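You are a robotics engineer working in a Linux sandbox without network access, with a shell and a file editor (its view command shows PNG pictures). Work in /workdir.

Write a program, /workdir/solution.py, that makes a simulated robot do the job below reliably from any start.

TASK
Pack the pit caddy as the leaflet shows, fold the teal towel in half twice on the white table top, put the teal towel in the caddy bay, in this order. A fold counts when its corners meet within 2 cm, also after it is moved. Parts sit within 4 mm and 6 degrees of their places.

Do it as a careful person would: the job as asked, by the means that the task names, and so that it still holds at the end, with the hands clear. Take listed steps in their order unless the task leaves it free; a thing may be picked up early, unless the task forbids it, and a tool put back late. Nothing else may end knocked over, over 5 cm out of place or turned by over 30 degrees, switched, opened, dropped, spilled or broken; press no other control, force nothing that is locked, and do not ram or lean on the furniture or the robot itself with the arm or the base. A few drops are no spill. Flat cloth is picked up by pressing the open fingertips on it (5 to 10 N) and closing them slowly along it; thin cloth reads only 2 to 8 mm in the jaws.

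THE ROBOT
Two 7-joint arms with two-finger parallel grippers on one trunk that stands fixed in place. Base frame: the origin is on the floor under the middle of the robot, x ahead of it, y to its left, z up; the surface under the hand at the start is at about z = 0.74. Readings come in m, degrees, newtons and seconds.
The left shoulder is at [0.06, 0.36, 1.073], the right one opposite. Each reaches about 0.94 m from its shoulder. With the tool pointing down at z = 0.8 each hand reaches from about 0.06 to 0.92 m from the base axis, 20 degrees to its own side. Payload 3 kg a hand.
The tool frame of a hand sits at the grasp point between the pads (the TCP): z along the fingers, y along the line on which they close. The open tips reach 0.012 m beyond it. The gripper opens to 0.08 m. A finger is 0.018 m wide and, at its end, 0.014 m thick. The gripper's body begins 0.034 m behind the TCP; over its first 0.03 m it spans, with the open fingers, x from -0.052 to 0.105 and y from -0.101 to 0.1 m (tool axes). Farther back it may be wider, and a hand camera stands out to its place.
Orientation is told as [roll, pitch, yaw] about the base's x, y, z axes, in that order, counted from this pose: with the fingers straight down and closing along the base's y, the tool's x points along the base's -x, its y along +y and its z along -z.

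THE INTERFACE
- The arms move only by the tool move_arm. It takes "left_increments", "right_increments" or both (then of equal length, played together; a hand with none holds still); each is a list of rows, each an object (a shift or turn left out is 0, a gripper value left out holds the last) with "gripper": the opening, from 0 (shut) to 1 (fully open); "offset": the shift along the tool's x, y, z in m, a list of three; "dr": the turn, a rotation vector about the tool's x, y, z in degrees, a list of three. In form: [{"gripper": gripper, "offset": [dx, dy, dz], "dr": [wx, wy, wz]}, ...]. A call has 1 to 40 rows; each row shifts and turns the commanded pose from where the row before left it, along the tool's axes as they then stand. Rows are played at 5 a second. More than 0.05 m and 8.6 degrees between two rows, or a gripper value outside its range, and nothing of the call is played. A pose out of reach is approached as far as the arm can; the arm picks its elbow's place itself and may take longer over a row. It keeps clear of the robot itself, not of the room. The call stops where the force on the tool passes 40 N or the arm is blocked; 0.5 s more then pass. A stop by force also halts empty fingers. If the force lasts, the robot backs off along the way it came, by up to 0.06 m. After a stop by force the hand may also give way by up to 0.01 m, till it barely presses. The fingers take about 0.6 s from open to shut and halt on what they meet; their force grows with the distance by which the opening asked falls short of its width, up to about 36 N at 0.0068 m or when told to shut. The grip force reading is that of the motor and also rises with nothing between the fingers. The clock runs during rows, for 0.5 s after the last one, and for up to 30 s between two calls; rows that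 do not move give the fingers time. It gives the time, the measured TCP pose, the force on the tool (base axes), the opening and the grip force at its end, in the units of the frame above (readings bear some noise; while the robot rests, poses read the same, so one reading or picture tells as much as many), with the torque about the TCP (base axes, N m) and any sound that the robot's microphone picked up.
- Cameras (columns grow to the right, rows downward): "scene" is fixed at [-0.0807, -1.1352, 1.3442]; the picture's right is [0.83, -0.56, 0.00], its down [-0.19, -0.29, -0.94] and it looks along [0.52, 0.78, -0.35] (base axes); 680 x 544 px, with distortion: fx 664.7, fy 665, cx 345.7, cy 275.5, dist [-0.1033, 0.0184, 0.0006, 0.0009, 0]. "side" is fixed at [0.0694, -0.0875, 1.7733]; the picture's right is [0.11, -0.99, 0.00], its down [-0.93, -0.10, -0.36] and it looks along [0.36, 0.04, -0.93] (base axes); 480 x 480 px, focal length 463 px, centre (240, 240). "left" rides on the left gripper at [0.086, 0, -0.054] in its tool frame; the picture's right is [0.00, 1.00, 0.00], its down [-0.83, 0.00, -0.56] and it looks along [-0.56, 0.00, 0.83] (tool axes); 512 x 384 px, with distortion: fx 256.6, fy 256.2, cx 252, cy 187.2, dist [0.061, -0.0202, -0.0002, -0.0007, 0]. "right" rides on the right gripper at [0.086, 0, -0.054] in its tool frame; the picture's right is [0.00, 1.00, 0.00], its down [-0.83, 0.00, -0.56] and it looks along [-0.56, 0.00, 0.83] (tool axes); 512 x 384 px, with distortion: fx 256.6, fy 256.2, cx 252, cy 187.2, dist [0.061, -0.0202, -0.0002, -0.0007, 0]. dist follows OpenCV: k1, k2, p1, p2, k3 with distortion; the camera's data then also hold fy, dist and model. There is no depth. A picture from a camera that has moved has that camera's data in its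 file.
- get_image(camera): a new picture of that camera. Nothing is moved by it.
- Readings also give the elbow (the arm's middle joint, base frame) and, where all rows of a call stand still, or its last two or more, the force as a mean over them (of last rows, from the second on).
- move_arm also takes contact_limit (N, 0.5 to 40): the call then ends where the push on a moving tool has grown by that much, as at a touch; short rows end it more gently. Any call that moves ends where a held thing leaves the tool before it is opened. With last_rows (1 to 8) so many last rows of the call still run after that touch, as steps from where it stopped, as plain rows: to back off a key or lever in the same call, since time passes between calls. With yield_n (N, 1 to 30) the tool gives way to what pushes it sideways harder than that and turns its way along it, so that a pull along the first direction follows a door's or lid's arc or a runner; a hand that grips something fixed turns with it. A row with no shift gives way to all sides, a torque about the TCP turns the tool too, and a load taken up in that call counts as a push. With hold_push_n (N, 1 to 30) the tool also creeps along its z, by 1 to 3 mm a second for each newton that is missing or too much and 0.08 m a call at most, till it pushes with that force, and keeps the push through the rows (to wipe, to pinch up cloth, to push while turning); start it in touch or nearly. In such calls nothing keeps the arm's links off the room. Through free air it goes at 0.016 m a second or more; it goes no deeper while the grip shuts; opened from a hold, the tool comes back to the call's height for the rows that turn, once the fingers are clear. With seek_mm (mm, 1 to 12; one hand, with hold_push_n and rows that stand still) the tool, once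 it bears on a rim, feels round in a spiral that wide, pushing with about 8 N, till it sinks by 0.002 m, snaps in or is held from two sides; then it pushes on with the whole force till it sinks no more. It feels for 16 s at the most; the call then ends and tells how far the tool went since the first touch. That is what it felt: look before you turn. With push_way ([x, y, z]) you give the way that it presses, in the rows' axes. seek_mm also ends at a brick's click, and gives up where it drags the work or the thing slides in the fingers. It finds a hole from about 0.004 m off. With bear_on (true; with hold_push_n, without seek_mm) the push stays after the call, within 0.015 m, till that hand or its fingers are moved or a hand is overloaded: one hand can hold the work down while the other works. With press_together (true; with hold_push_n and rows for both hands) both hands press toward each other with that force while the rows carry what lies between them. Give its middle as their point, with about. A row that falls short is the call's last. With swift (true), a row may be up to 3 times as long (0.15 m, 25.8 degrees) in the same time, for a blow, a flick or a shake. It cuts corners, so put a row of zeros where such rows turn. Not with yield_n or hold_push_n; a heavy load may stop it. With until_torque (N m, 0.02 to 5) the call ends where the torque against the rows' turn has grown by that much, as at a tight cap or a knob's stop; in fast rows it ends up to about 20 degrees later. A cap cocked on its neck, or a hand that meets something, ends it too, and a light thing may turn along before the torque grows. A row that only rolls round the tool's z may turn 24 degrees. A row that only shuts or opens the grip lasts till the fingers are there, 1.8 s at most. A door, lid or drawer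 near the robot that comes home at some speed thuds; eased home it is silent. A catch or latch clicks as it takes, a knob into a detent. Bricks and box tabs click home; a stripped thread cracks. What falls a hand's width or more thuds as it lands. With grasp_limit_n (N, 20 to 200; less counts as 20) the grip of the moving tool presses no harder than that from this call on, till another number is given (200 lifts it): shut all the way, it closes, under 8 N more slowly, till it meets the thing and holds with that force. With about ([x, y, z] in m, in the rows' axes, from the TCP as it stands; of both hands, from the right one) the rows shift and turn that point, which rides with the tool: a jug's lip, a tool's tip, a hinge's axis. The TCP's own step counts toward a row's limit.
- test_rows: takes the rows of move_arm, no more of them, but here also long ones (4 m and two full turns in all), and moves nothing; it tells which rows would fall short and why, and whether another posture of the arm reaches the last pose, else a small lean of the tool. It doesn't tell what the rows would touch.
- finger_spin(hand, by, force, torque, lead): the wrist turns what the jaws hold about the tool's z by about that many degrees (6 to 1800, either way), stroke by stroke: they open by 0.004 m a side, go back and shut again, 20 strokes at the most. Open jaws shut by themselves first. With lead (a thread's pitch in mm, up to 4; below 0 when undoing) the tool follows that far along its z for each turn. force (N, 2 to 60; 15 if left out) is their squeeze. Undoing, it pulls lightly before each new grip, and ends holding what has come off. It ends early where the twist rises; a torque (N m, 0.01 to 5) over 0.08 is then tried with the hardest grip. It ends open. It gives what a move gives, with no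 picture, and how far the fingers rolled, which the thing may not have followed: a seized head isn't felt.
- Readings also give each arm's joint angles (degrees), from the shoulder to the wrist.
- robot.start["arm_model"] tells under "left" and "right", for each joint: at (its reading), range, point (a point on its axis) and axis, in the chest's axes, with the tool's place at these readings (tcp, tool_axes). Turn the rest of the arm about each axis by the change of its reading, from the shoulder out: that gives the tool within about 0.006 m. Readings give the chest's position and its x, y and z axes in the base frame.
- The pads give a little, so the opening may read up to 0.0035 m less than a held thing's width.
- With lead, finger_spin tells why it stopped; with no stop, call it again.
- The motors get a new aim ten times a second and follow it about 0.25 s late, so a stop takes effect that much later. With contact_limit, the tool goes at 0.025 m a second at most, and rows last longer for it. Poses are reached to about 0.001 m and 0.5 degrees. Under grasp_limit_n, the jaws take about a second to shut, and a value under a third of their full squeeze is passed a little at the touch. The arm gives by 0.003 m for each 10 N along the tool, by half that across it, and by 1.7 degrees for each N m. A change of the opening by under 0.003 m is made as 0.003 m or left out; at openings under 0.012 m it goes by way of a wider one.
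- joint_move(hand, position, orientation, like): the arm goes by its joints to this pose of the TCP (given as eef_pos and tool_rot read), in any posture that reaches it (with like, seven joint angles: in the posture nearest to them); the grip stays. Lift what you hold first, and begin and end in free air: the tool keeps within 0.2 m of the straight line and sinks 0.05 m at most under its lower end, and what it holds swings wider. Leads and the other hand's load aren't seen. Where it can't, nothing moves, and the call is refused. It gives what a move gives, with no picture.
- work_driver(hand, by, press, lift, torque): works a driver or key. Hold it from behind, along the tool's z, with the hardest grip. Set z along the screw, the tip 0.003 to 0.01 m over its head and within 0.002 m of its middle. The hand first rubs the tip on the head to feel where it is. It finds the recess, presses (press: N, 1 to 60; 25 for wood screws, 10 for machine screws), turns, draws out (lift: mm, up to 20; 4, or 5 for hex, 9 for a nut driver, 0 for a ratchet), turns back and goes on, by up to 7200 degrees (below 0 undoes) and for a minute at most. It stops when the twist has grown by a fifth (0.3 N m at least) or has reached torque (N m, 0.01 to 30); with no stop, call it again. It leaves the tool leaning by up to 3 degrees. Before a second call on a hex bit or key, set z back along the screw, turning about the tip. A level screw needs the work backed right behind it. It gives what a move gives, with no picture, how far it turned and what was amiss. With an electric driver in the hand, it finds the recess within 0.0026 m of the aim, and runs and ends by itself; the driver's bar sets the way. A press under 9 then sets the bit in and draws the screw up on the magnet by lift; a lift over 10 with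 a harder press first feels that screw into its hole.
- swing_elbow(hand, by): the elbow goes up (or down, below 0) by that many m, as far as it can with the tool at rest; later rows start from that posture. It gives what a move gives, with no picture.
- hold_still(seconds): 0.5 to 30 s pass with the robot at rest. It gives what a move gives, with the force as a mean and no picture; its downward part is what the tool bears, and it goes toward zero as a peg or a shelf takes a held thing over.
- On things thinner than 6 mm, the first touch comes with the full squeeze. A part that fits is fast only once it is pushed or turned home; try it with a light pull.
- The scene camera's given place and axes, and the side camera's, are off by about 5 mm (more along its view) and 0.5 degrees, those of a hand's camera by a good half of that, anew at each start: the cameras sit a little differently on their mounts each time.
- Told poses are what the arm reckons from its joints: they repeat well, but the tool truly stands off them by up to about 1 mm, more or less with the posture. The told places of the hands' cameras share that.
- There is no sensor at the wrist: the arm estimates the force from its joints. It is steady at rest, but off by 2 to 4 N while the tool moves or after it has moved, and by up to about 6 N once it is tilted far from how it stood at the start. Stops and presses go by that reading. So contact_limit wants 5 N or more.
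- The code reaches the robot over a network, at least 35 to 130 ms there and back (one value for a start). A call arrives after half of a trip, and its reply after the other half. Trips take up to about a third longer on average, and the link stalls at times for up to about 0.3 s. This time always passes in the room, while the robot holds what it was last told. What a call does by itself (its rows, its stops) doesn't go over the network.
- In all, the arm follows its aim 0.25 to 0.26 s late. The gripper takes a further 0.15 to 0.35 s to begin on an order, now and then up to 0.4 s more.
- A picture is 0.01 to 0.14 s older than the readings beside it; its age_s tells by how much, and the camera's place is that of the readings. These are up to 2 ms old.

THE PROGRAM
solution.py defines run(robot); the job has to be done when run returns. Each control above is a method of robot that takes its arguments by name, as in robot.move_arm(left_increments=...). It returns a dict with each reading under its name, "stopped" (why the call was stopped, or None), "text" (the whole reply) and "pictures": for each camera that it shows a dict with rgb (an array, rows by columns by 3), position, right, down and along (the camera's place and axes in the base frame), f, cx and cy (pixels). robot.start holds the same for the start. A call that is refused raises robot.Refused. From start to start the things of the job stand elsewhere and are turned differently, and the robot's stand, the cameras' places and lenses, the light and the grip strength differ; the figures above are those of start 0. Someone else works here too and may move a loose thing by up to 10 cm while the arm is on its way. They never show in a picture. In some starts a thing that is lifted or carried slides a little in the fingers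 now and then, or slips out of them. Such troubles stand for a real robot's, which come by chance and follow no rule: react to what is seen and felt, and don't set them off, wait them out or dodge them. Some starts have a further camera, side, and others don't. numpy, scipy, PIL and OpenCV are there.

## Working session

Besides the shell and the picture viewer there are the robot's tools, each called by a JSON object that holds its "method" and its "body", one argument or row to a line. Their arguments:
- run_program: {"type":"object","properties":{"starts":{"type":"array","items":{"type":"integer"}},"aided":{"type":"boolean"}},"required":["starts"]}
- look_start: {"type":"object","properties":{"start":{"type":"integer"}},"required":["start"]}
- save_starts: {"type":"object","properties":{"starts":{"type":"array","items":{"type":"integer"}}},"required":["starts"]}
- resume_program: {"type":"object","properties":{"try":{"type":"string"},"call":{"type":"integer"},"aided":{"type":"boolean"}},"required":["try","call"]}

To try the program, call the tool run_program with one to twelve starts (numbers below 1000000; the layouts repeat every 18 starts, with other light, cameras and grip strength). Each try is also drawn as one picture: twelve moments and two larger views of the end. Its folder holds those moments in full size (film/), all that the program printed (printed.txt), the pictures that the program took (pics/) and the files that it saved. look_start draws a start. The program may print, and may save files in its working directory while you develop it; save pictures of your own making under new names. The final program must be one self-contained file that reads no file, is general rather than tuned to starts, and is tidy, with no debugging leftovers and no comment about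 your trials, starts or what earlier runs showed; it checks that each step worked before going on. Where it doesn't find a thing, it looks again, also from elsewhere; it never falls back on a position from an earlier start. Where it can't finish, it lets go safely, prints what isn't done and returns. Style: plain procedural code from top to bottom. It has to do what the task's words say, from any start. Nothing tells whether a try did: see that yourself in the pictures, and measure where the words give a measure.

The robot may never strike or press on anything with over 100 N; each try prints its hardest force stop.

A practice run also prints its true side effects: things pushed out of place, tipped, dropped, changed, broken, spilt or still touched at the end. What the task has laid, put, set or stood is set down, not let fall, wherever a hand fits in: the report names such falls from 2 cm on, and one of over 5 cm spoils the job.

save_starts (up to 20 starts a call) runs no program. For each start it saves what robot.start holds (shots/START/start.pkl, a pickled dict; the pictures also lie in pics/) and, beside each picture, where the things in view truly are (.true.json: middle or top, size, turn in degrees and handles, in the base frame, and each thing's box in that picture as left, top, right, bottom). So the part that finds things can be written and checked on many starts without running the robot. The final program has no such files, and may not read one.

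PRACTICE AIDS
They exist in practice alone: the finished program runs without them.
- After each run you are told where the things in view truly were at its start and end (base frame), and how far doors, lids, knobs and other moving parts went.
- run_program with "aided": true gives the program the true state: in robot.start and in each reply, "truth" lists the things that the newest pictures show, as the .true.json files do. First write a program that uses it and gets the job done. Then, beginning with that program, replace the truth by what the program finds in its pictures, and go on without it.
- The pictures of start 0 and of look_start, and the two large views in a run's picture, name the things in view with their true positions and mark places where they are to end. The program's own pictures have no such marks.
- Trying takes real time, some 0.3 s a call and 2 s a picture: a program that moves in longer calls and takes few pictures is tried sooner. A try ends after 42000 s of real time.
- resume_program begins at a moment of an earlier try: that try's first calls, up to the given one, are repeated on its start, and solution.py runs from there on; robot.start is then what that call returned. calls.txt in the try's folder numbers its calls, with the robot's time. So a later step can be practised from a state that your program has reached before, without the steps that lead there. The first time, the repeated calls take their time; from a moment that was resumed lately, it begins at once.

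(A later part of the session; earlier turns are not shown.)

View /workdir/w/side0.png

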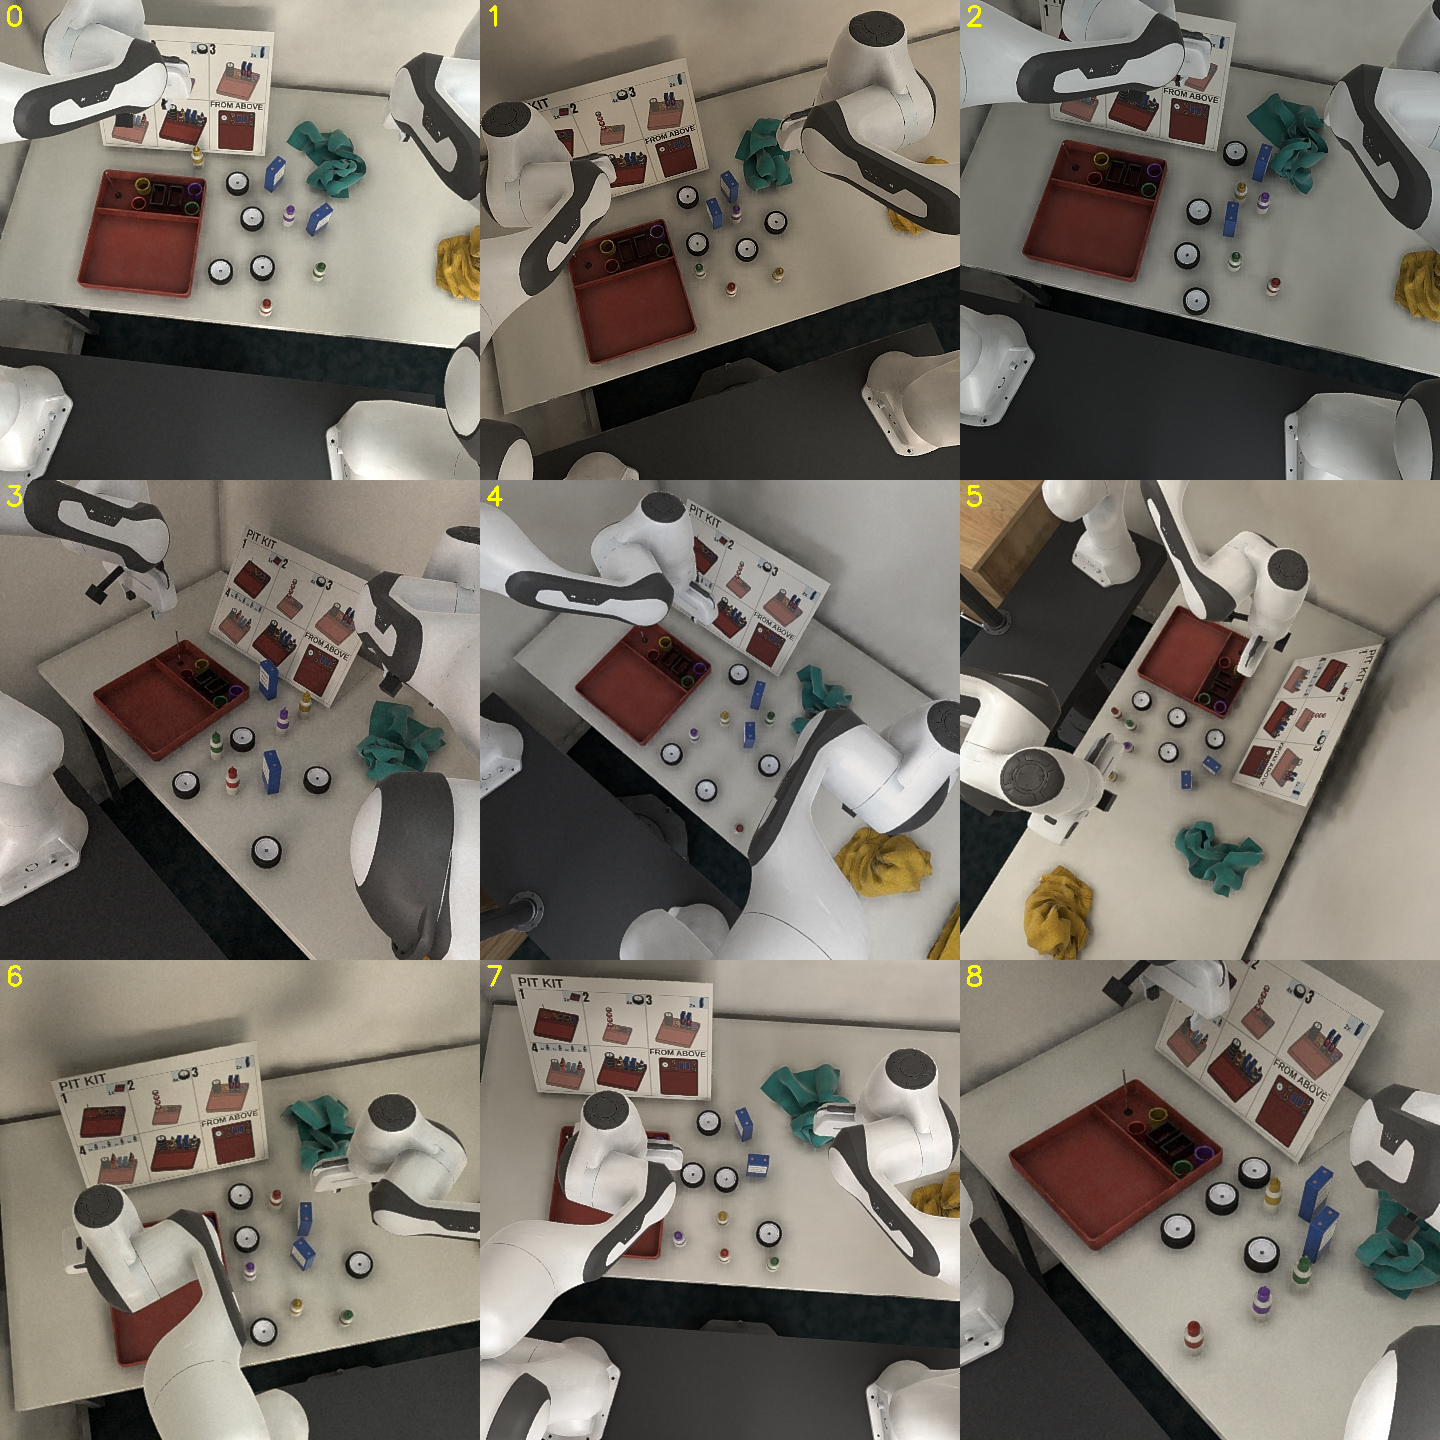

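View /workdir/w/side1.png

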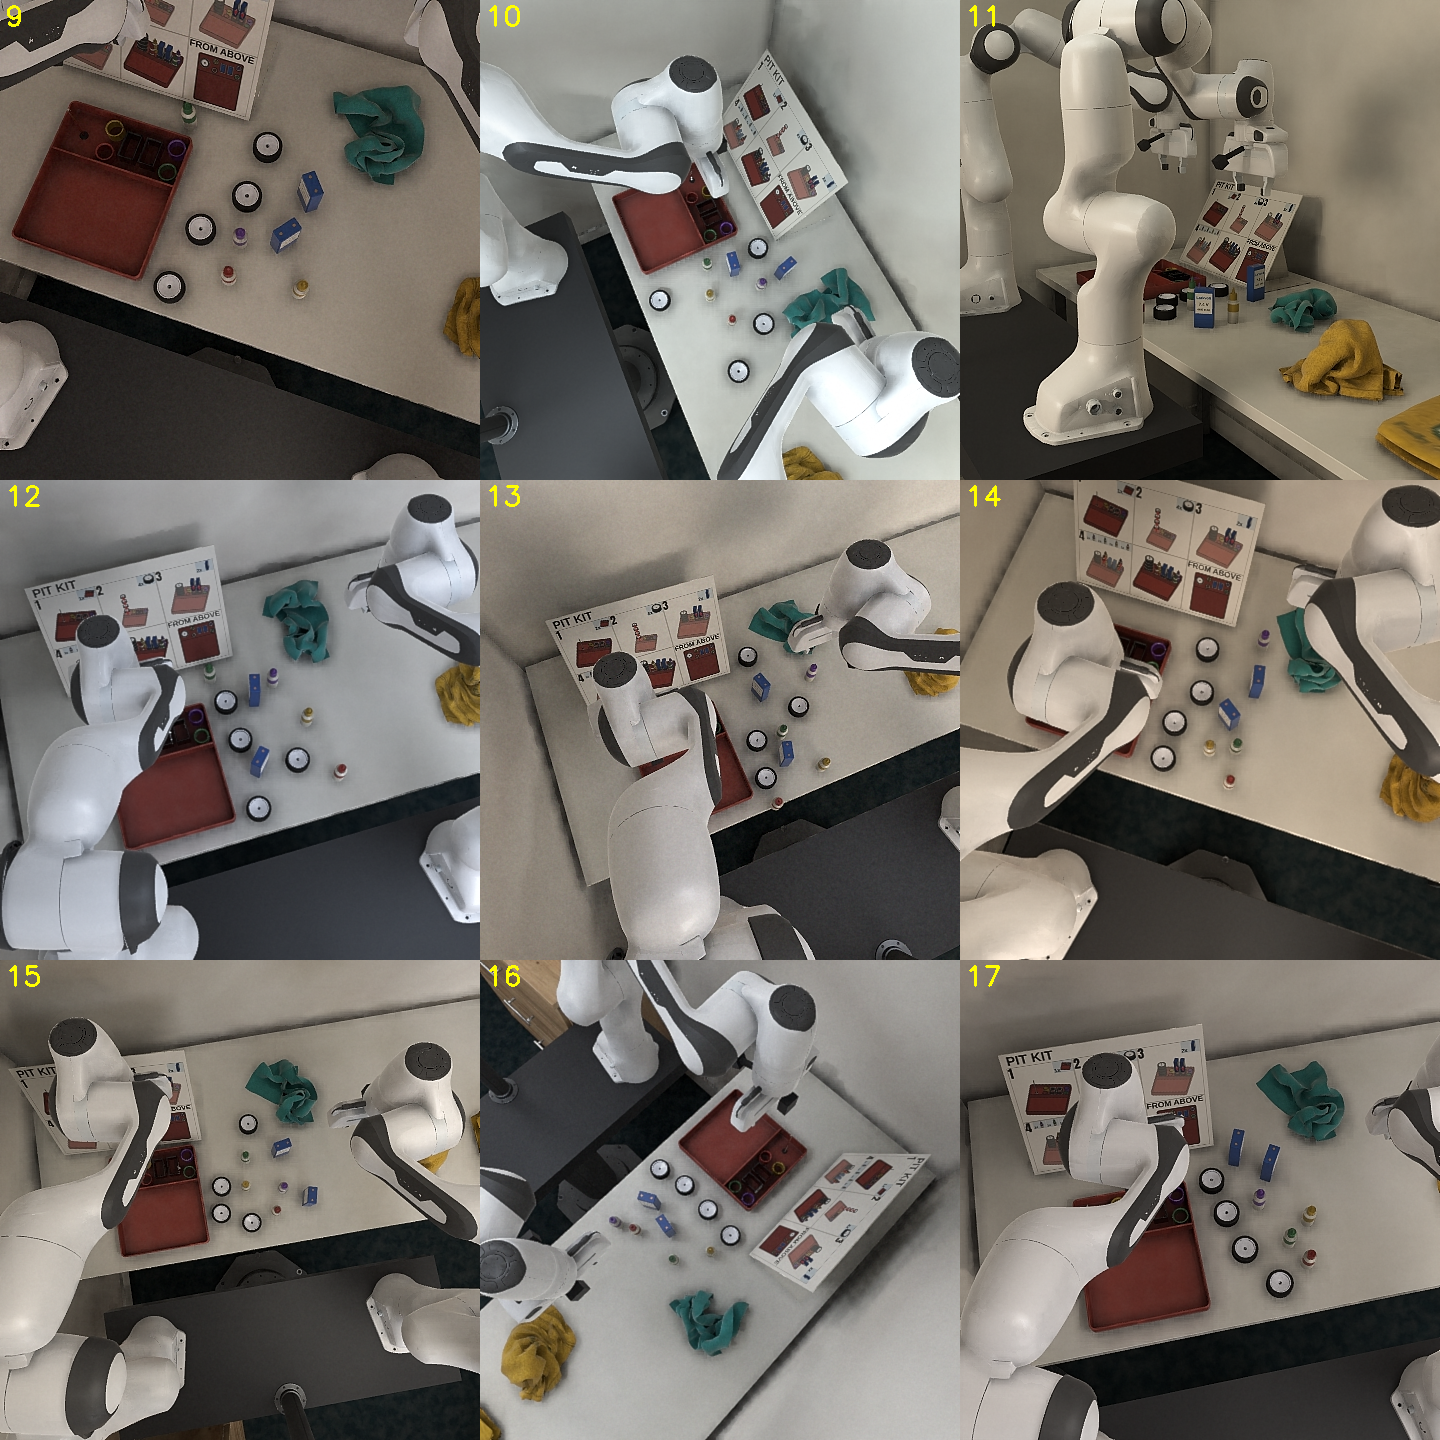

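View /workdir/w/scene0.png

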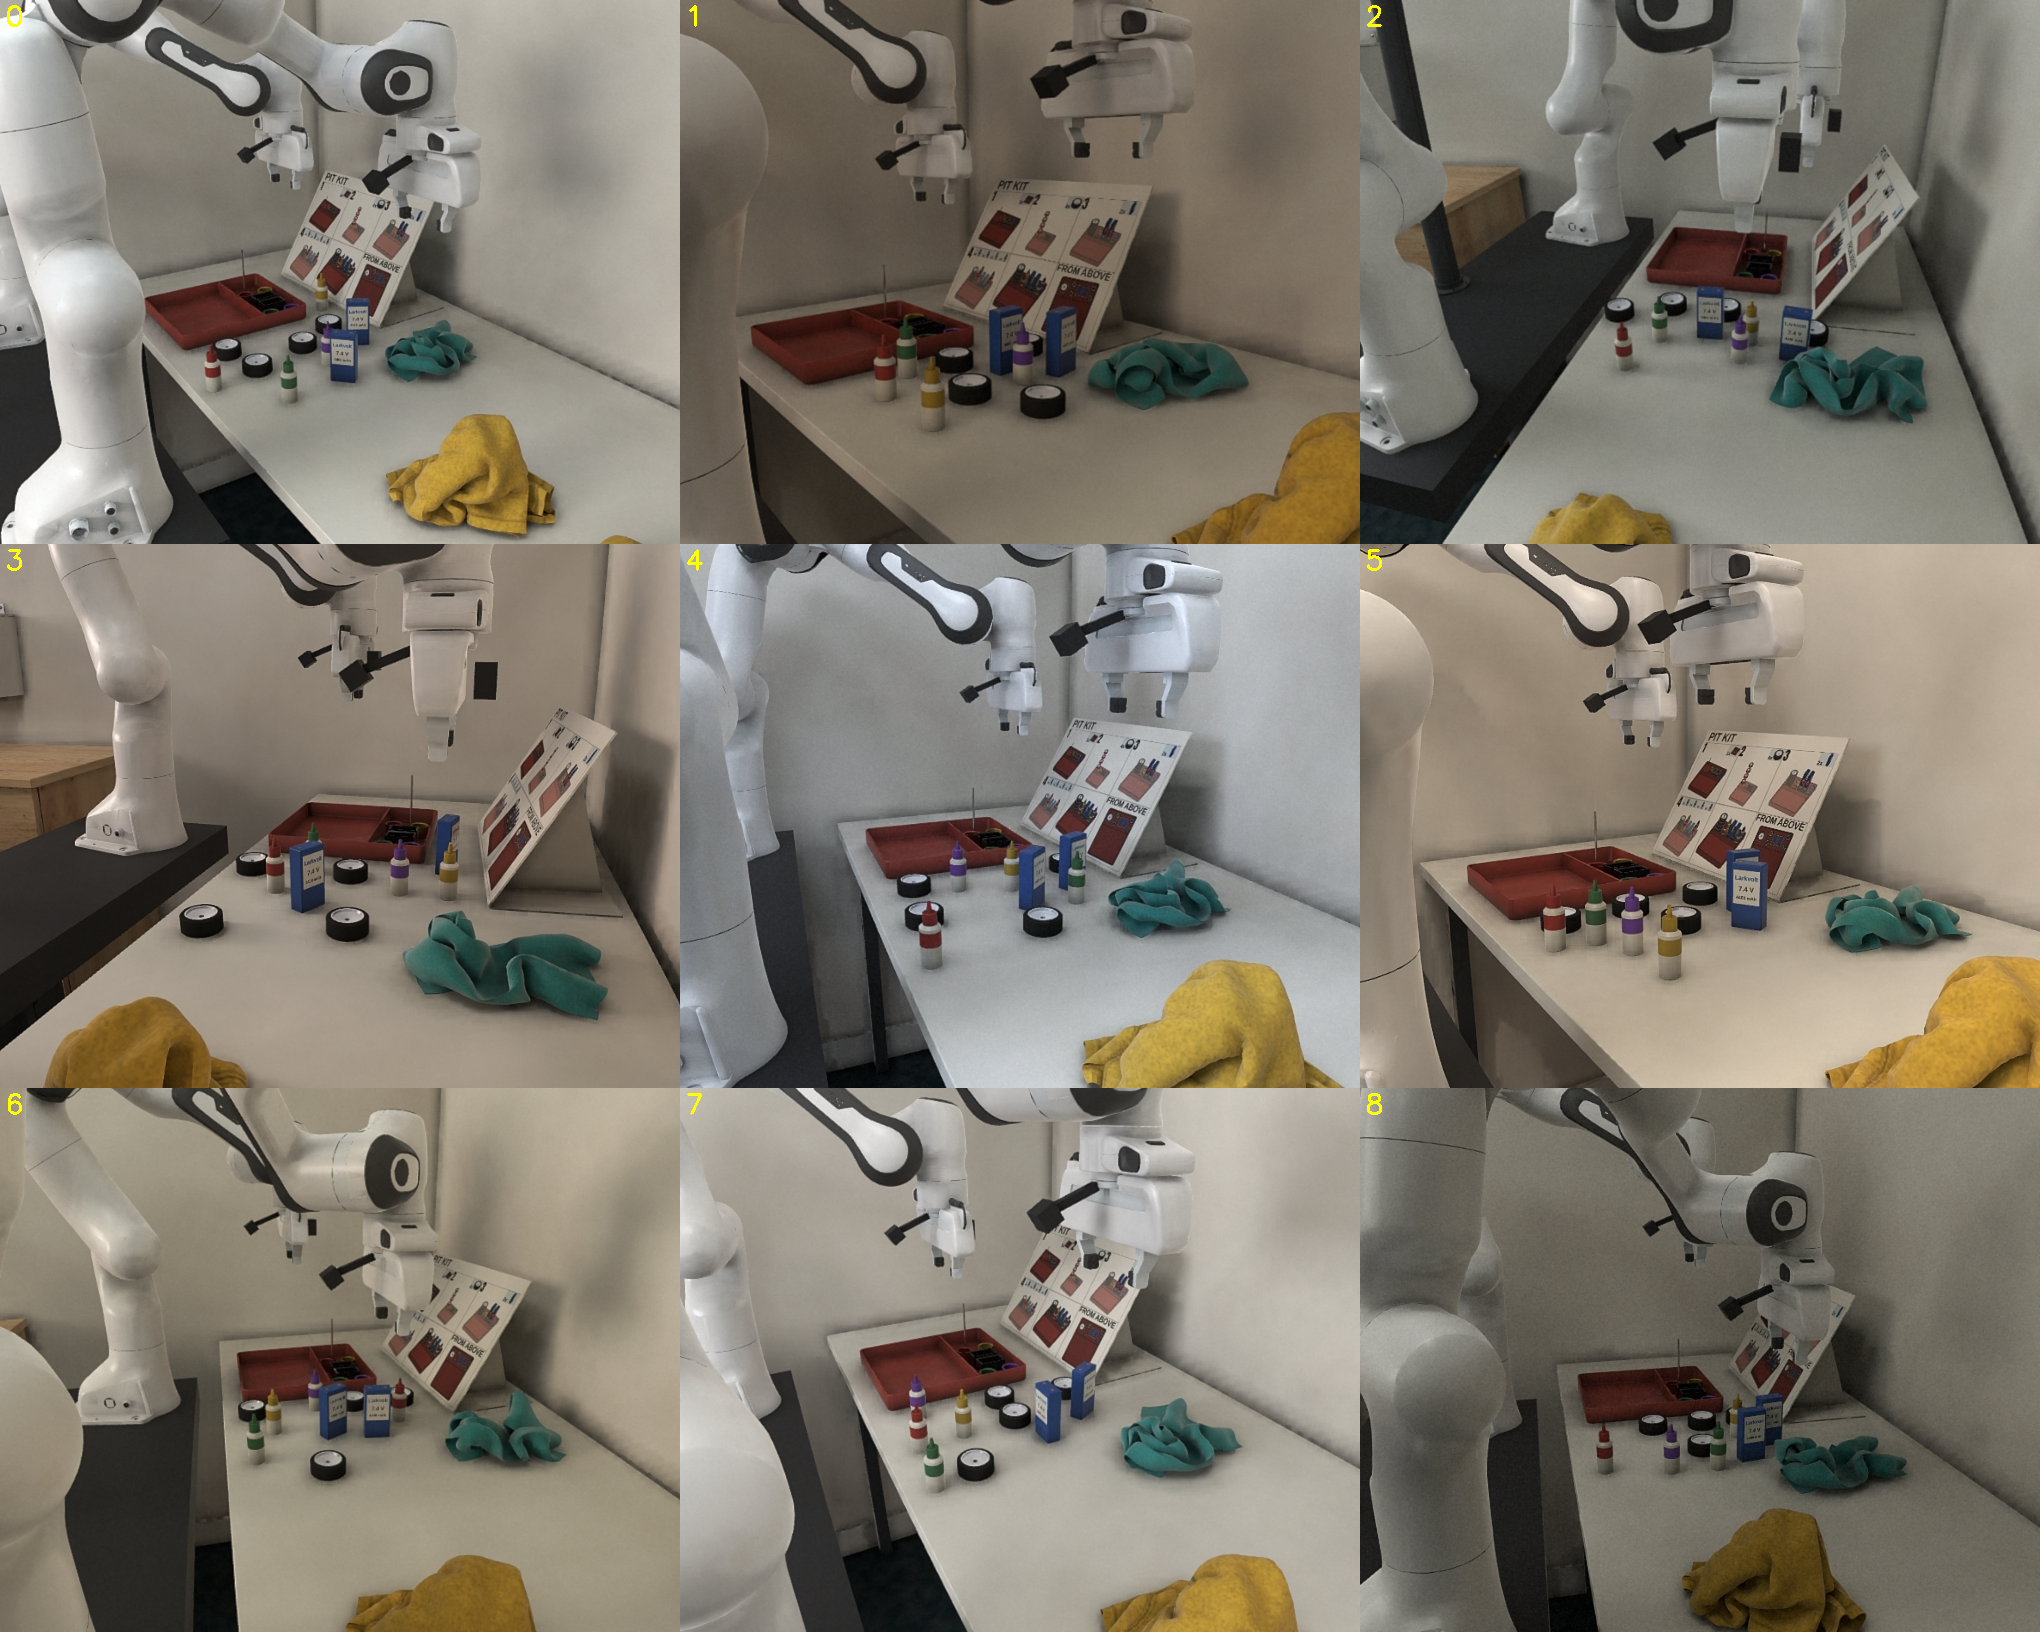

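```bash
cd /workdir; cat > w/truth.py <<'E'
import json,glob,pickle
def truth(i):
    out={}
    for f in sorted(glob.glob(f'/workdir/shots/{i}/pics/*.true.json')):
        for t in json.load(open(f))['things']:
            key=(t['name'],tuple(t.get('centre',t.get('top'))))
            out[key]=t
    return list(out.values())
E
python3 -c "
import sys; sys.path.insert(0,'w')
from truth import *
for i in range(18):
    s=pickle.load(open(f'shots/{i}/start.pkl','rb'))
    print('---',i,s['left_eef_pos'],s['left_tool_rot'],s['right_eef_pos'],s['right_tool_rot'],s['chest position'])
    for t in truth(i):
        if 'wheel' in t['name'] or 'bottle' in t['name'] or 'pack' in t['name']: continue
        print('  ',t['name'],t.get('centre',t.get('top')),t.get('size'),t.get('yaw'),t.get('lies_open',''))
"
```

```text
--- 0 [0.6226, 0.1638, 1.0374] [0.0, -0.1, 0.1] [0.5698, -0.3758, 1.0771] [0.0, 0.0, 0.1] [0.0001, 0.0001, 1.0728]
   teal towel [0.697, -0.257, 0.759] None None 0.24
   white table top [0.6, -0.25, 0.74] [1.55, 0.65] -90.0 
   caddy bay [0.408, 0.18, 0.744] [0.244, 0.18] -90.0 
   leaflet [0.795, 0.13, 0.873] [0.42, 0.193, 0.265] -88.0 
   pit caddy [0.46, 0.18, 0.799] [0.256, 0.296, 0.118] -90.0 
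   yellow club t-shirt [0.475, -0.608, 0.776] None None 0.19
--- 1 [0.6313, 0.2115, 0.9832] [0.0, 0.0, 0.0] [0.5527, -0.2906, 1.068] [0.0, 0.0, -0.1] [0.0, -0.0002, 1.0731]
   teal towel [0.695, -0.261, 0.761] None None 0.24
   white table top [0.6, -0.25, 0.74] [1.55, 0.65] -90.0 
   caddy bay [0.408, 0.18, 0.744] [0.244, 0.18] -90.0 
   leaflet [0.811, 0.11, 0.873] [0.42, 0.193, 0.265] -89.0 
   pit caddy [0.46, 0.18, 0.799] [0.256, 0.296, 0.118] -90.0 
   yellow club t-shirt [0.475, -0.608, 0.776] None None 0.19
--- 2 [0.5891, 0.1168, 1.0398] [-0.1, -0.1, 0.0] [0.525, -0.288, 1.0704] [0.0, 0.0, 0.0] [-0.0, -0.0, 1.0728]
   teal towel [0.676, -0.183, 0.762] None None 0.28
   white table top [0.55, -0.2, 0.74] [1.55, 0.65] -90.0 
   caddy bay [0.358, 0.23, 0.744] [0.244, 0.18] -90.0 
   leaflet [0.717, 0.21, 0.873] [0.42, 0.193, 0.265] -90.0 
   pit caddy [0.41, 0.23, 0.799] [0.256, 0.296, 0.118] -90.0 
   yellow club t-shirt [0.425, -0.558, 0.776] None None 0.19
--- 3 [0.4426, 0.5051, 1.0258] [0.0, 0.0, 0.0] [0.6562, 0.0028, 1.0112] [0.0, 0.1, 0.0] [0.0002, 0.0, 1.0729]
   teal towel [0.721, 0.013, 0.76] None None 0.29
   white table top [0.6, 0.05, 0.74] [1.55, 0.65] -90.0 
   caddy bay [0.408, 0.48, 0.744] [0.244, 0.18] -90.0 
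   pit caddy [0.46, 0.48, 0.799] [0.256, 0.296, 0.118] -90.0 
   leaflet [0.802, 0.409, 0.873] [0.42, 0.193, 0.265] -86.0 
   yellow club t-shirt [0.475, -0.308, 0.776] None None 0.19
--- 4 [0.5965, 0.1352, 1.0032] [0.0, 0.0, 0.1] [0.5289, -0.3927, 1.071] [-0.1, -0.1, 0.1] [-0.0, 0.0001, 1.0732]
   teal towel [0.688, -0.259, 0.761] None None 0.24
   white table top [0.6, -0.25, 0.74] [1.55, 0.65] -90.0 
   caddy bay [0.408, 0.18, 0.744] [0.244, 0.18] -90.0 
   leaflet [0.795, 0.109, 0.873] [0.42, 0.193, 0.265] -87.0 
   pit caddy [0.46, 0.18, 0.799] [0.256, 0.296, 0.118] -90.0 
   yellow club t-shirt [0.475, -0.608, 0.776] None None 0.19
--- 5 [0.6135, 0.1904, 0.9973] [0.0, 0.0, 0.0] [0.471, -0.2712, 1.0702] [0.0, 0.1, -0.1] [0.0001, -0.0001, 1.073]
   teal towel [0.742, -0.288, 0.76] None None 0.23
   white table top [0.6, -0.25, 0.74] [1.55, 0.65] -90.0 
   caddy bay [0.408, 0.18, 0.744] [0.244, 0.18] -90.0 
   leaflet [0.805, 0.114, 0.873] [0.42, 0.193, 0.265] -91.0 
   pit caddy [0.46, 0.18, 0.799] [0.256, 0.296, 0.118] -90.0 
   yellow club t-shirt [0.475, -0.608, 0.776] None None 0.19
--- 6 [0.4051, 0.4754, 1.024] [-0.4, -0.1, 0.3] [0.4844, 0.0294, 0.9875] [0.0, 0.0, 0.0] [-0.0003, -0.0, 1.0732]
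   teal towel [0.688, 0.023, 0.763] None None 0.22
   white table top [0.55, 0.0, 0.74] [1.55, 0.65] -90.0 
   caddy bay [0.358, 0.43, 0.744] [0.244, 0.18] -90.0 
   pit caddy [0.41, 0.43, 0.799] [0.256, 0.296, 0.118] -90.0 
   leaflet [0.759, 0.371, 0.873] [0.42, 0.193, 0.265] -88.0 
   yellow club t-shirt [0.425, -0.358, 0.776] None None 0.19
--- 7 [0.461, 0.2457, 0.9951] [0.0, -0.1, -0.1] [0.516, -0.1855, 1.0807] [0.0, 0.0, 0.0] [0.0001, -0.0, 1.0729]
   teal towel [0.69, -0.136, 0.759] None None 0.27
   white table top [0.6, -0.1, 0.74] [1.55, 0.65] -90.0 
   caddy bay [0.408, 0.33, 0.744] [0.244, 0.18] -90.0 
   pit caddy [0.46, 0.33, 0.799] [0.256, 0.296, 0.118] -90.0 
   leaflet [0.799, 0.327, 0.873] [0.42, 0.193, 0.265] -89.0 
   yellow club t-shirt [0.475, -0.458, 0.776] None None 0.19
--- 8 [0.5088, 0.3781, 1.0656] [0.0, 0.0, 0.0] [0.5444, -0.0809, 0.9845] [0.0, 0.0, 0.0] [-0.0001, 0.0, 1.0731]
   teal towel [0.65, -0.032, 0.761] None None 0.27
   white table top [0.55, 0.0, 0.74] [1.55, 0.65] -90.0 
   caddy bay [0.358, 0.43, 0.744] [0.244, 0.18] -90.0 
   pit caddy [0.41, 0.43, 0.799] [0.256, 0.296, 0.118] -90.0 
   leaflet [0.754, 0.418, 0.873] [0.42, 0.193, 0.265] -91.0 
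   yellow club t-shirt [0.425, -0.358, 0.776] None None 0.19
--- 9 [0.5695, 0.3534, 1.04] [0.0, 0.0, -0.2] [0.6625, -0.1925, 1.0791] [0.0, -0.1, 0.0] [0.0, -0.0001, 1.0729]
   teal towel [0.687, -0.143, 0.761] None None 0.25
   white table top [0.55, -0.1, 0.74] [1.55, 0.65] -90.0 
   caddy bay [0.358, 0.33, 0.744] [0.244, 0.18] -90.0 
   leaflet [0.736, 0.327, 0.873] [0.42, 0.193, 0.265] -90.0 
   pit caddy [0.41, 0.33, 0.799] [0.256, 0.296, 0.118] -90.0 
--- 10 [0.5466, 0.2901, 1.0701] [0.0, 0.0, 0.0] [0.645, -0.2075, 1.0602] [0.0, 0.0, 0.1] [0.0002, -0.0001, 1.0731]
   teal towel [0.718, -0.098, 0.758] None None 0.29
   white table top [0.6, -0.1, 0.74] [1.55, 0.65] -90.0 
   caddy bay [0.408, 0.33, 0.744] [0.244, 0.18] -90.0 
   pit caddy [0.46, 0.33, 0.799] [0.256, 0.296, 0.118] -90.0 
   leaflet [0.794, 0.349, 0.873] [0.42, 0.193, 0.265] -90.0 
   yellow club t-shirt [0.475, -0.458, 0.776] None None 0.19
--- 11 [0.5602, 0.2607, 1.0808] [0.0, 0.0, 0.0] [0.5323, -0.144, 1.0711] [0.0, 0.0, 0.0] [0.0001, 0.0001, 1.0732]
   teal towel [0.662, -0.182, 0.76] None None 0.23
   white table top [0.6, -0.15, 0.74] [1.55, 0.65] -90.0 
   caddy bay [0.408, 0.28, 0.744] [0.244, 0.18] -90.0 
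   pit caddy [0.46, 0.28, 0.799] [0.256, 0.296, 0.118] -90.0 
   leaflet [0.794, 0.246, 0.873] [0.42, 0.193, 0.265] -89.0 
--- 12 [0.5268, 0.2579, 0.9845] [0.0, 0.0, 0.0] [0.5496, -0.2988, 1.0638] [0.0, 0.1, 0.1] [0.0002, 0.0, 1.0731]
   teal towel [0.707, -0.195, 0.759] None None 0.26
   white table top [0.55, -0.2, 0.74] [1.55, 0.65] -90.0 
   caddy bay [0.358, 0.23, 0.744] [0.244, 0.18] -90.0 
   pit caddy [0.41, 0.23, 0.799] [0.256, 0.296, 0.118] -90.0 
   leaflet [0.767, 0.206, 0.873] [0.42, 0.193, 0.265] -90.0 
   yellow club t-shirt [0.425, -0.558, 0.776] None None 0.19
--- 13 [0.5188, 0.3399, 0.9954] [0.0, -0.1, 0.1] [0.5477, -0.1121, 1.0181] [0.0, 0.0, -0.1] [-0.0001, -0.0001, 1.0731]
   teal towel [0.726, -0.171, 0.758] None None 0.25
   white table top [0.6, -0.15, 0.74] [1.55, 0.65] -90.0 
   caddy bay [0.408, 0.28, 0.744] [0.244, 0.18] -90.0 
   pit caddy [0.46, 0.28, 0.799] [0.256, 0.296, 0.118] -90.0 
   leaflet [0.786, 0.27, 0.873] [0.42, 0.193, 0.265] -94.0 
--- 14 [0.4472, 0.3349, 1.0141] [-0.1, 0.1, 0.2] [0.6496, -0.0219, 1.0868] [0.0, -0.1, 0.0] [0.0, -0.0, 1.0729]
   teal towel [0.726, -0.033, 0.76] None None 0.26
   white table top [0.65, 0.0, 0.74] [1.55, 0.65] -90.0 
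   caddy bay [0.458, 0.43, 0.744] [0.244, 0.18] -90.0 
   pit caddy [0.51, 0.43, 0.799] [0.256, 0.296, 0.118] -90.0 
   leaflet [0.849, 0.384, 0.873] [0.42, 0.193, 0.265] -90.0 
--- 15 [0.6388, 0.2517, 1.0569] [0.0, 0.0, 0.1] [0.5271, -0.267, 1.024] [0.0, 0.1, 0.1] [0.0001, 0.0001, 1.0729]
   teal towel [0.71, -0.162, 0.762] None None 0.26
   white table top [0.6, -0.15, 0.74] [1.55, 0.65] -90.0 
   caddy bay [0.408, 0.28, 0.744] [0.244, 0.18] -90.0 
   leaflet [0.732, 0.332, 0.873] [0.42, 0.193, 0.265] -93.0 
   yellow club t-shirt [0.475, -0.508, 0.776] None None 0.19
   pit caddy [0.46, 0.28, 0.799] [0.256, 0.296, 0.118] -90.0 
--- 16 [0.5566, 0.3827, 1.0793] [0.0, 0.0, 0.0] [0.5226, -0.1471, 1.0287] [0.0, 0.0, 0.1] [0.0001, 0.0, 1.0731]
   teal towel [0.783, -0.041, 0.767] None None 0.19
   white table top [0.65, -0.05, 0.74] [1.55, 0.65] -90.0 
   caddy bay [0.458, 0.38, 0.744] [0.244, 0.18] -90.0 
   pit caddy [0.51, 0.38, 0.799] [0.256, 0.296, 0.118] -90.0 
   yellow club t-shirt [0.525, -0.408, 0.776] None None 0.19
   leaflet [0.834, 0.378, 0.873] [0.42, 0.193, 0.265] -89.0 
--- 17 [0.5385, 0.1607, 1.0711] [0.0, 0.0, -0.1] [0.4919, -0.3528, 1.0811] [0.0, 0.0, 0.1] [-0.0001, -0.0002, 1.0732]
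   teal towel [0.743, -0.28, 0.761] None None 0.26
   white table top [0.6, -0.25, 0.74] [1.55, 0.65] -90.0 
   caddy bay [0.408, 0.18, 0.744] [0.244, 0.18] -90.0 
   pit caddy [0.46, 0.18, 0.799] [0.256, 0.296, 0.118] -90.0 
   leaflet [0.793, 0.177, 0.873] [0.42, 0.193, 0.265] -91.0 
   yellow club t-shirt [0.475, -0.608, 0.776] None None 0.19
```

```bash
cd /workdir; cat > solution.py <<'E'
import numpy as np, cv2, time
from scipy.spatial.transform import Rotation as Rot
R0=np.diag([-1.,1,-1])
def rot(r=0,p=0,y=0): return Rot.from_euler('xyz',[r,p,y],degrees=True).as_matrix()@R0
S={}
def pose(h):
    r=S['r']; return np.array(r[h+'_eef_pos']), rot(*r[h+'_tool_rot'])
def go(robot,h,p,R,g=None,step=0.04):
    p0,Ra=pose(h); p=np.array(p,float)
    rv=Rot.from_matrix(Ra.T@R).as_rotvec()
    n=int(max(1,np.ceil(np.linalg.norm(p-p0)/step),np.ceil(np.degrees(np.linalg.norm(rv))/8)))
    rows=[]
    for i in range(n):
        Ri=Ra@Rot.from_rotvec(rv*i/n).as_matrix()
        row=dict(offset=(Ri.T@(p-p0)/n).tolist(),dr=np.degrees(rv/n).tolist())
        if g is not None: row['gripper']=g
        rows.append(row)
    t=time.time()
    S['r']=r=robot.move_arm(**{h+'_increments':rows})
    print('go',h,p,'->',r[h+'_eef_pos'],r[h+'_tool_rot'],r['stopped'],list(r.get('pictures',{})),round(time.time()-t,2))
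    return r
def run(robot):
    S['r']=robot.start
    print([a for a in dir(robot) if not a.startswith('_')])
    T={t['name']:t for t in robot.start['truth']}
    print(robot.start['truth'])
    c=np.array(T['pit caddy']['centre']); l=np.array(T['leaflet']['centre'])
    r=go(robot,'left',[c[0]+0.1,l[1],1.05],rot(0,0,0)); print(r['text']); print(r.keys())
    r=go(robot,'left',[l[0]-0.15,l[1],0.95],rot(0,-15,0)); r=robot.get_image(camera='left'); print(r['text']); print(r.keys())
    for dy in (-0.12,0,0.12):
      for z in (0.95,0.88):
        go(robot,'left',[l[0]-0.11-(0.95-z)*0.8,l[1]+dy,z+0.01],rot(0,-10,0)); robot.get_image(camera='left')
    go(robot,'left',[c[0],c[1],1.0],rot(0,0,0)); robot.get_image(camera='left')
    go(robot,'left',[c[0],c[1],1.0],rot(0,34,0)); robot.get_image(camera='left')
    go(robot,'left',[c[0]+0.15,c[1],0.92],rot(0,34,0)); robot.get_image(camera='left')
    go(robot,'left',[c[0]+0.15,c[1]-0.04,0.86],rot(0,34,0)); robot.get_image(camera='left')
    go(robot,'left',[c[0]+0.05,c[1]-0.04,0.86],rot(0,0,0)); robot.get_image(camera='left')
    go(robot,'left',[c[0]+0.03,c[1]+0.09,0.88],rot(0,0,0)); robot.get_image(camera='left')
    go(robot,'left',[c[0]+0.03,c[1]+0.09,1.0],rot(0,0,0))
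    w=[t for t in robot.start['truth'] if 'wheel' in t['name']][0]['centre']
    go(robot,'right',[w[0],w[1],1.0],rot(0,0,0)); robot.get_image(camera='right')
    go(robot,'right',[w[0],w[1],0.88],rot(0,0,0)); robot.get_image(camera='right')
    go(robot,'right',[w[0]+0.08,w[1],0.88],rot(0,34,0)); robot.get_image(camera='right')
    w=T['teal towel']['centre']
    go(robot,'right',[w[0]-0.05,w[1],0.9],rot(0,0,0)); robot.get_image(camera='right')
E
```

```text
(no output)
```

{"method": "run_program", "body": {
  "starts": [0],
  "aided": true
}}

```text
start 0: the program ran to its end; ended at 33 s after 36 calls; force stops 0; side effects: none; picture: runs/002_start0/film.png
truly, at the start (base frame, m): white dish wheel middle [0.401, -0.104, 0.752], turned -163.0 degrees; white dish wheel middle [0.381, -0.009, 0.752], turned -73.0 degrees; white dish wheel middle [0.522, -0.069, 0.752], turned 60.0 degrees; white dish wheel middle [0.614, -0.023, 0.752], turned -75.0 degrees; red oil bottle middle [0.305, -0.12, 0.784], turned 99.0 degrees; yellow oil bottle middle [0.663, 0.083, 0.784], turned 179.0 degrees; green oil bottle middle [0.4, -0.232, 0.784], turned -148.0 degrees; purple oil bottle middle [0.53, -0.155, 0.784], turned -168.0 degrees; short race pack middle [0.52, -0.224, 0.788], turned -136.0 degrees; short race pack middle [0.629, -0.112, 0.788], turned -123.0 degrees; teal towel middle [0.697, -0.257, 0.759], its own corners [[0.663, -0.213, 0.744], [0.61, -0.301, 0.741], [0.785, -0.3, 0.741], [0.756, -0.135, 0.741]], 24% lying open; white table top top [0.6, -0.25, 0.74], turned -90.0 degrees; caddy bay top [0.408, 0.18, 0.744], turned -90.0 degrees; leaflet middle [0.795, 0.13, 0.873], turned -88.0 degrees; pit caddy middle [0.46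, 0.18, 0.799], turned -90.0 degrees; yellow club t-shirt middle [0.475, -0.608, 0.776], its own corners (two of the hem, then the upper outer ends) [[0.396, -0.607, 0.742], [0.468, -0.597, 0.742], [0.522, -0.7, 0.741], [0.42, -0.525, 0.741]], the middle of its top edge [0.556, -0.62, 0.745], 19% lying open
truly, at the end (base frame, m): white dish wheel middle [0.401, -0.104, 0.752], turned -163.0 degrees; white dish wheel middle [0.381, -0.009, 0.752], turned -73.0 degrees; white dish wheel middle [0.522, -0.069, 0.752], turned 60.0 degrees; white dish wheel middle [0.614, -0.023, 0.752], turned -75.0 degrees; red oil bottle middle [0.305, -0.12, 0.784], turned 99.0 degrees; yellow oil bottle middle [0.663, 0.083, 0.784], turned 179.0 degrees; green oil bottle middle [0.4, -0.232, 0.784], turned -148.0 degrees; purple oil bottle middle [0.53, -0.155, 0.784], turned -168.0 degrees; short race pack middle [0.52, -0.224, 0.788], turned -136.0 degrees; short race pack middle [0.629, -0.112, 0.788], turned -123.0 degrees; teal towel middle [0.697, -0.257, 0.759], its own corners [[0.663, -0.213, 0.744], [0.61, -0.301, 0.741], [0.785, -0.3, 0.741], [0.756, -0.135, 0.741]], 24% lying open; white table top top [0.6, -0.25, 0.74], turned -90.0 degrees; caddy bay top [0.408, 0.18, 0.744], turned -90.0 degrees; pit caddy middle [0.46, 0.18, 0.799], turned -90.0 degrees; leaflet middle [0.795, 0.13, 0.873], turned -88.0 degrees; yellow club t-shirt middle [0.475, -0.608, 0.776], its own corners (two of the hem, then the upper outer ends) [[0.396, -0.607, 0.742], [0.468, -0.597, 0.742], [0.522, -0.7, 0.741], [0.42, -0.525, 0.741]], the middle of its top edge [0.556, -0.62, 0.745], 19% lying open
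.3758, 1.0771]
right_tool_rot: [0.0, 0.0, 0.1]
right_force: [-0.8, -1.0, -0.5]
right_torque: [0.12, -0.11, -0.07]
right_gripper_width: 0.08
right_gripper_force: 0.0
right_joint angles: [-2.7, -6.6, 0.9, 125.3, 0.1, 61.3, -1.9]
right_elbow: [0.106, -0.3611, 1.3959]
left joints allow a turn about the tool's z of: [230.0, -90.0]
chest position: [-0.0001, -0.0, 1.0728]
chest axes: [[1.0, 0.0, 0.0001], [0.0, 1.0, 0.0001], [-0.0001, -0.0001, 1.0]]
dict_keys(['stopped', 'text', 't', 'left_eef_pos', 'left_tool_rot', 'left_force', 'left_torque', 'left_gripper_width', 'left_gripper_force', 'left_joint angles', 'left_elbow', 'right_eef_pos', 'right_tool_rot', 'right_force', 'right_torque', 'right_gripper_width', 'right_gripper_force', 'right_joint angles', 'right_elbow', "left joints allow a turn about the tool's z of", 'chest position', 'chest axes', 'truth', 'pictures'])
go left [0.645 0.13  0.95 ] -> [0.6449, 0.1301, 0.9505] [0.1, -14.8, 0.1] None [] 0.69
taken
dict_keys(['stopped', 'text', 'taken', 'truth', 'pictures'])
go left [0.685 0.01  0.96 ] -> [0.6852, 0.0102, 0.9601] [-0.2, -10.1, -0.3] None [] 0.98
go left [0.629 0.01  0.89 ] -> [0.6289, 0.0097, 0.8903] [0.1, -9.8, 0.2] None [] 0.87
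go left [0.685 0.13  0.96 ] -> [0.6846, 0.1289, 0.9599] [-0.1, -10.0, -0.1] None [] 0.65
go left [0.629 0.13  0.89 ] -> [0.6293, 0.1312, 0.8895] [0.0, -10.1, 0.0] None [] 0.56
go left [0.685 0.25  0.96 ] -> [0.6852, 0.2497, 0.9603] [-0.1, -9.9, -0.1] None [] 0.64
go left [0.629 0.25  0.89 ] -> [0.6289, 0.2498, 0.8895] [0.0, -10.1, -0.1] None [] 0.56
go left [0.46 0.18 1.  ] -> [0.4603, 0.1799, 0.9996] [0.2, -0.3, 0.2] None [] 0.82
go left [0.46 0.18 1.  ] -> [0.4601, 0.1792, 1.0014] [0.0, 34.4, -0.1] None [] 0.75
go left [0.61 0.18 0.92] -> [0.6106, 0.1807, 0.9192] [0.2, 34.0, 0.0] None [] 0.75
go left [0.61 0.14 0.86] -> [0.6101, 0.1396, 0.8605] [-0.3, 34.0, -0.2] None [] 0.54
go left [0.51 0.14 0.86] -> [0.5098, 0.1393, 0.8594] [0.0, -0.4, 0.5] None [] 0.81
go left [0.49 0.27 0.88] -> [0.491, 0.2698, 0.8811] [0.2, 0.4, -0.2] None [] 1.06
go left [0.49 0.27 1.  ] -> [0.49, 0.2704, 0.9998] [0.0, 0.0, -0.2] None [] 0.82
go right [ 0.401 -0.104  1.   ] -> [0.4008, -0.1042, 0.9994] [-0.1, 0.0, 0.1] None [] 1.36
go right [ 0.401 -0.104  0.88 ] -> [0.4018, -0.1037, 0.8807] [0.0, 0.0, 0.1] None [] 0.59
go right [ 0.481 -0.104  0.88 ] -> [0.4803, -0.1044, 0.8789] [0.0, 34.1, -0.4] None [] 0.83
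go right [ 0.647 -0.257  0.9  ] -> [0.6476, -0.257, 0.9013] [-0.1, 0.0, 0.2] None [] 0.85
```

```bash
cd /workdir; ls runs/002_start0 runs/002_start0/pics; head -c 300 runs/002_start0/printed.txt; echo; cat runs/002_start0/calls.txt | head -5; cat > w/mont.py <<'E'
import sys,cv2,numpy as np,glob
def mont(files,out,cols=3,scale=1.0,crop=None):
    ims=[]
    for f in files:
        im=cv2.imread(f) if isinstance(f,str) else f
        if crop: im=im[crop[1]:crop[3],crop[0]:crop[2]]
        im=cv2.resize(im,None,fx=scale,fy=scale,interpolation=cv2.INTER_CUBIC if scale>1 else cv2.INTER_AREA)
        if isinstance(f,str): cv2.putText(im,f.split('/')[-1][:-4],(3,14),0,0.5,(0,255,255),1)
        ims.append(im)
    H=max(i.shape[0] for i in ims); W=max(i.shape[1] for i in ims)
    rows=(len(ims)+cols-1)//cols
    g=np.zeros((rows*H,cols*W,3),np.uint8)
    for k,im in enumerate(ims): g[k//cols*H:k//cols*H+im.shape[0],k%cols*W:k%cols*W+im.shape[1]]=im
    cv2.imwrite(out,g)
if __name__=='__main__':
    mont(sys.argv[4:],sys.argv[1],int(sys.argv[2]),float(sys.argv[3]))
E
python3 - <<'E'
import sys; sys.path.insert(0,'w')
from mont import *
f=sorted(x for x in glob.glob('runs/002_start0/pics/*.png') if '000_' not in x)
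print(f)
ims=[cv2.imread(x)[::-1,::-1] for x in f]
mont(ims[:7],'w/a.png',3,1.3); mont(ims[7:],'w/b.png',3,1.2)
E
```

```text
runs/002_start0:
calls.txt
film
film.png
pics
printed.txt
solution.py

runs/002_start0/pics:
000_left.json
000_left.png
000_right.json
000_right.png
000_scene.json
000_scene.png
000_side.json
000_side.png
003_left.json
003_left.png
006_left.json
006_left.png
008_left.json
008_left.png
010_left.json
010_left.png
013_left.json
013_left.png
015_left.json
015_left.png
017_left.json
017_left.png
019_left.json
019_left.png
022_left.json
022_left.png
024_left.json
024_left.png
026_left.json
026_left.png
028_left.json
028_left.png
031_left.json
031_left.png
034_right.json
034_right.png
037_right.json
037_right.png
039_right.json
039_right.png
041_right.json
041_right.png
['Refused', 'start']
[{'name': 'white dish wheel', 'centre': [0.401, -0.104, 0.752], 'size': [0.058, 0.057, 0.025], 'yaw': -163.0, 'tilt': 0, 'foot_top_z': [0.74, 0.765]}, {'name': 'white dish wheel', 'centre': [0.381, -0.009, 0.752], 'size': [0.058, 0.057, 0.025], 'yaw': -73.0, 'tilt': 0, 'foot_top
1 1.1 s move_arm
2 2.7 s move_arm
3 2.8 s get_image
4 5.1 s move_arm
5 5.4 s get_image
['runs/002_start0/pics/003_left.png', 'runs/002_start0/pics/006_left.png', 'runs/002_start0/pics/008_left.png', 'runs/002_start0/pics/010_left.png', 'runs/002_start0/pics/013_left.png', 'runs/002_start0/pics/015_left.png', 'runs/002_start0/pics/017_left.png', 'runs/002_start0/pics/019_left.png', 'runs/002_start0/pics/022_left.png', 'runs/002_start0/pics/024_left.png', 'runs/002_start0/pics/026_left.png', 'runs/002_start0/pics/028_left.png', 'runs/002_start0/pics/031_left.png', 'runs/002_start0/pics/034_right.png', 'runs/002_start0/pics/037_right.png', 'runs/002_start0/pics/039_right.png', 'runs/002_start0/pics/041_right.png']
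```

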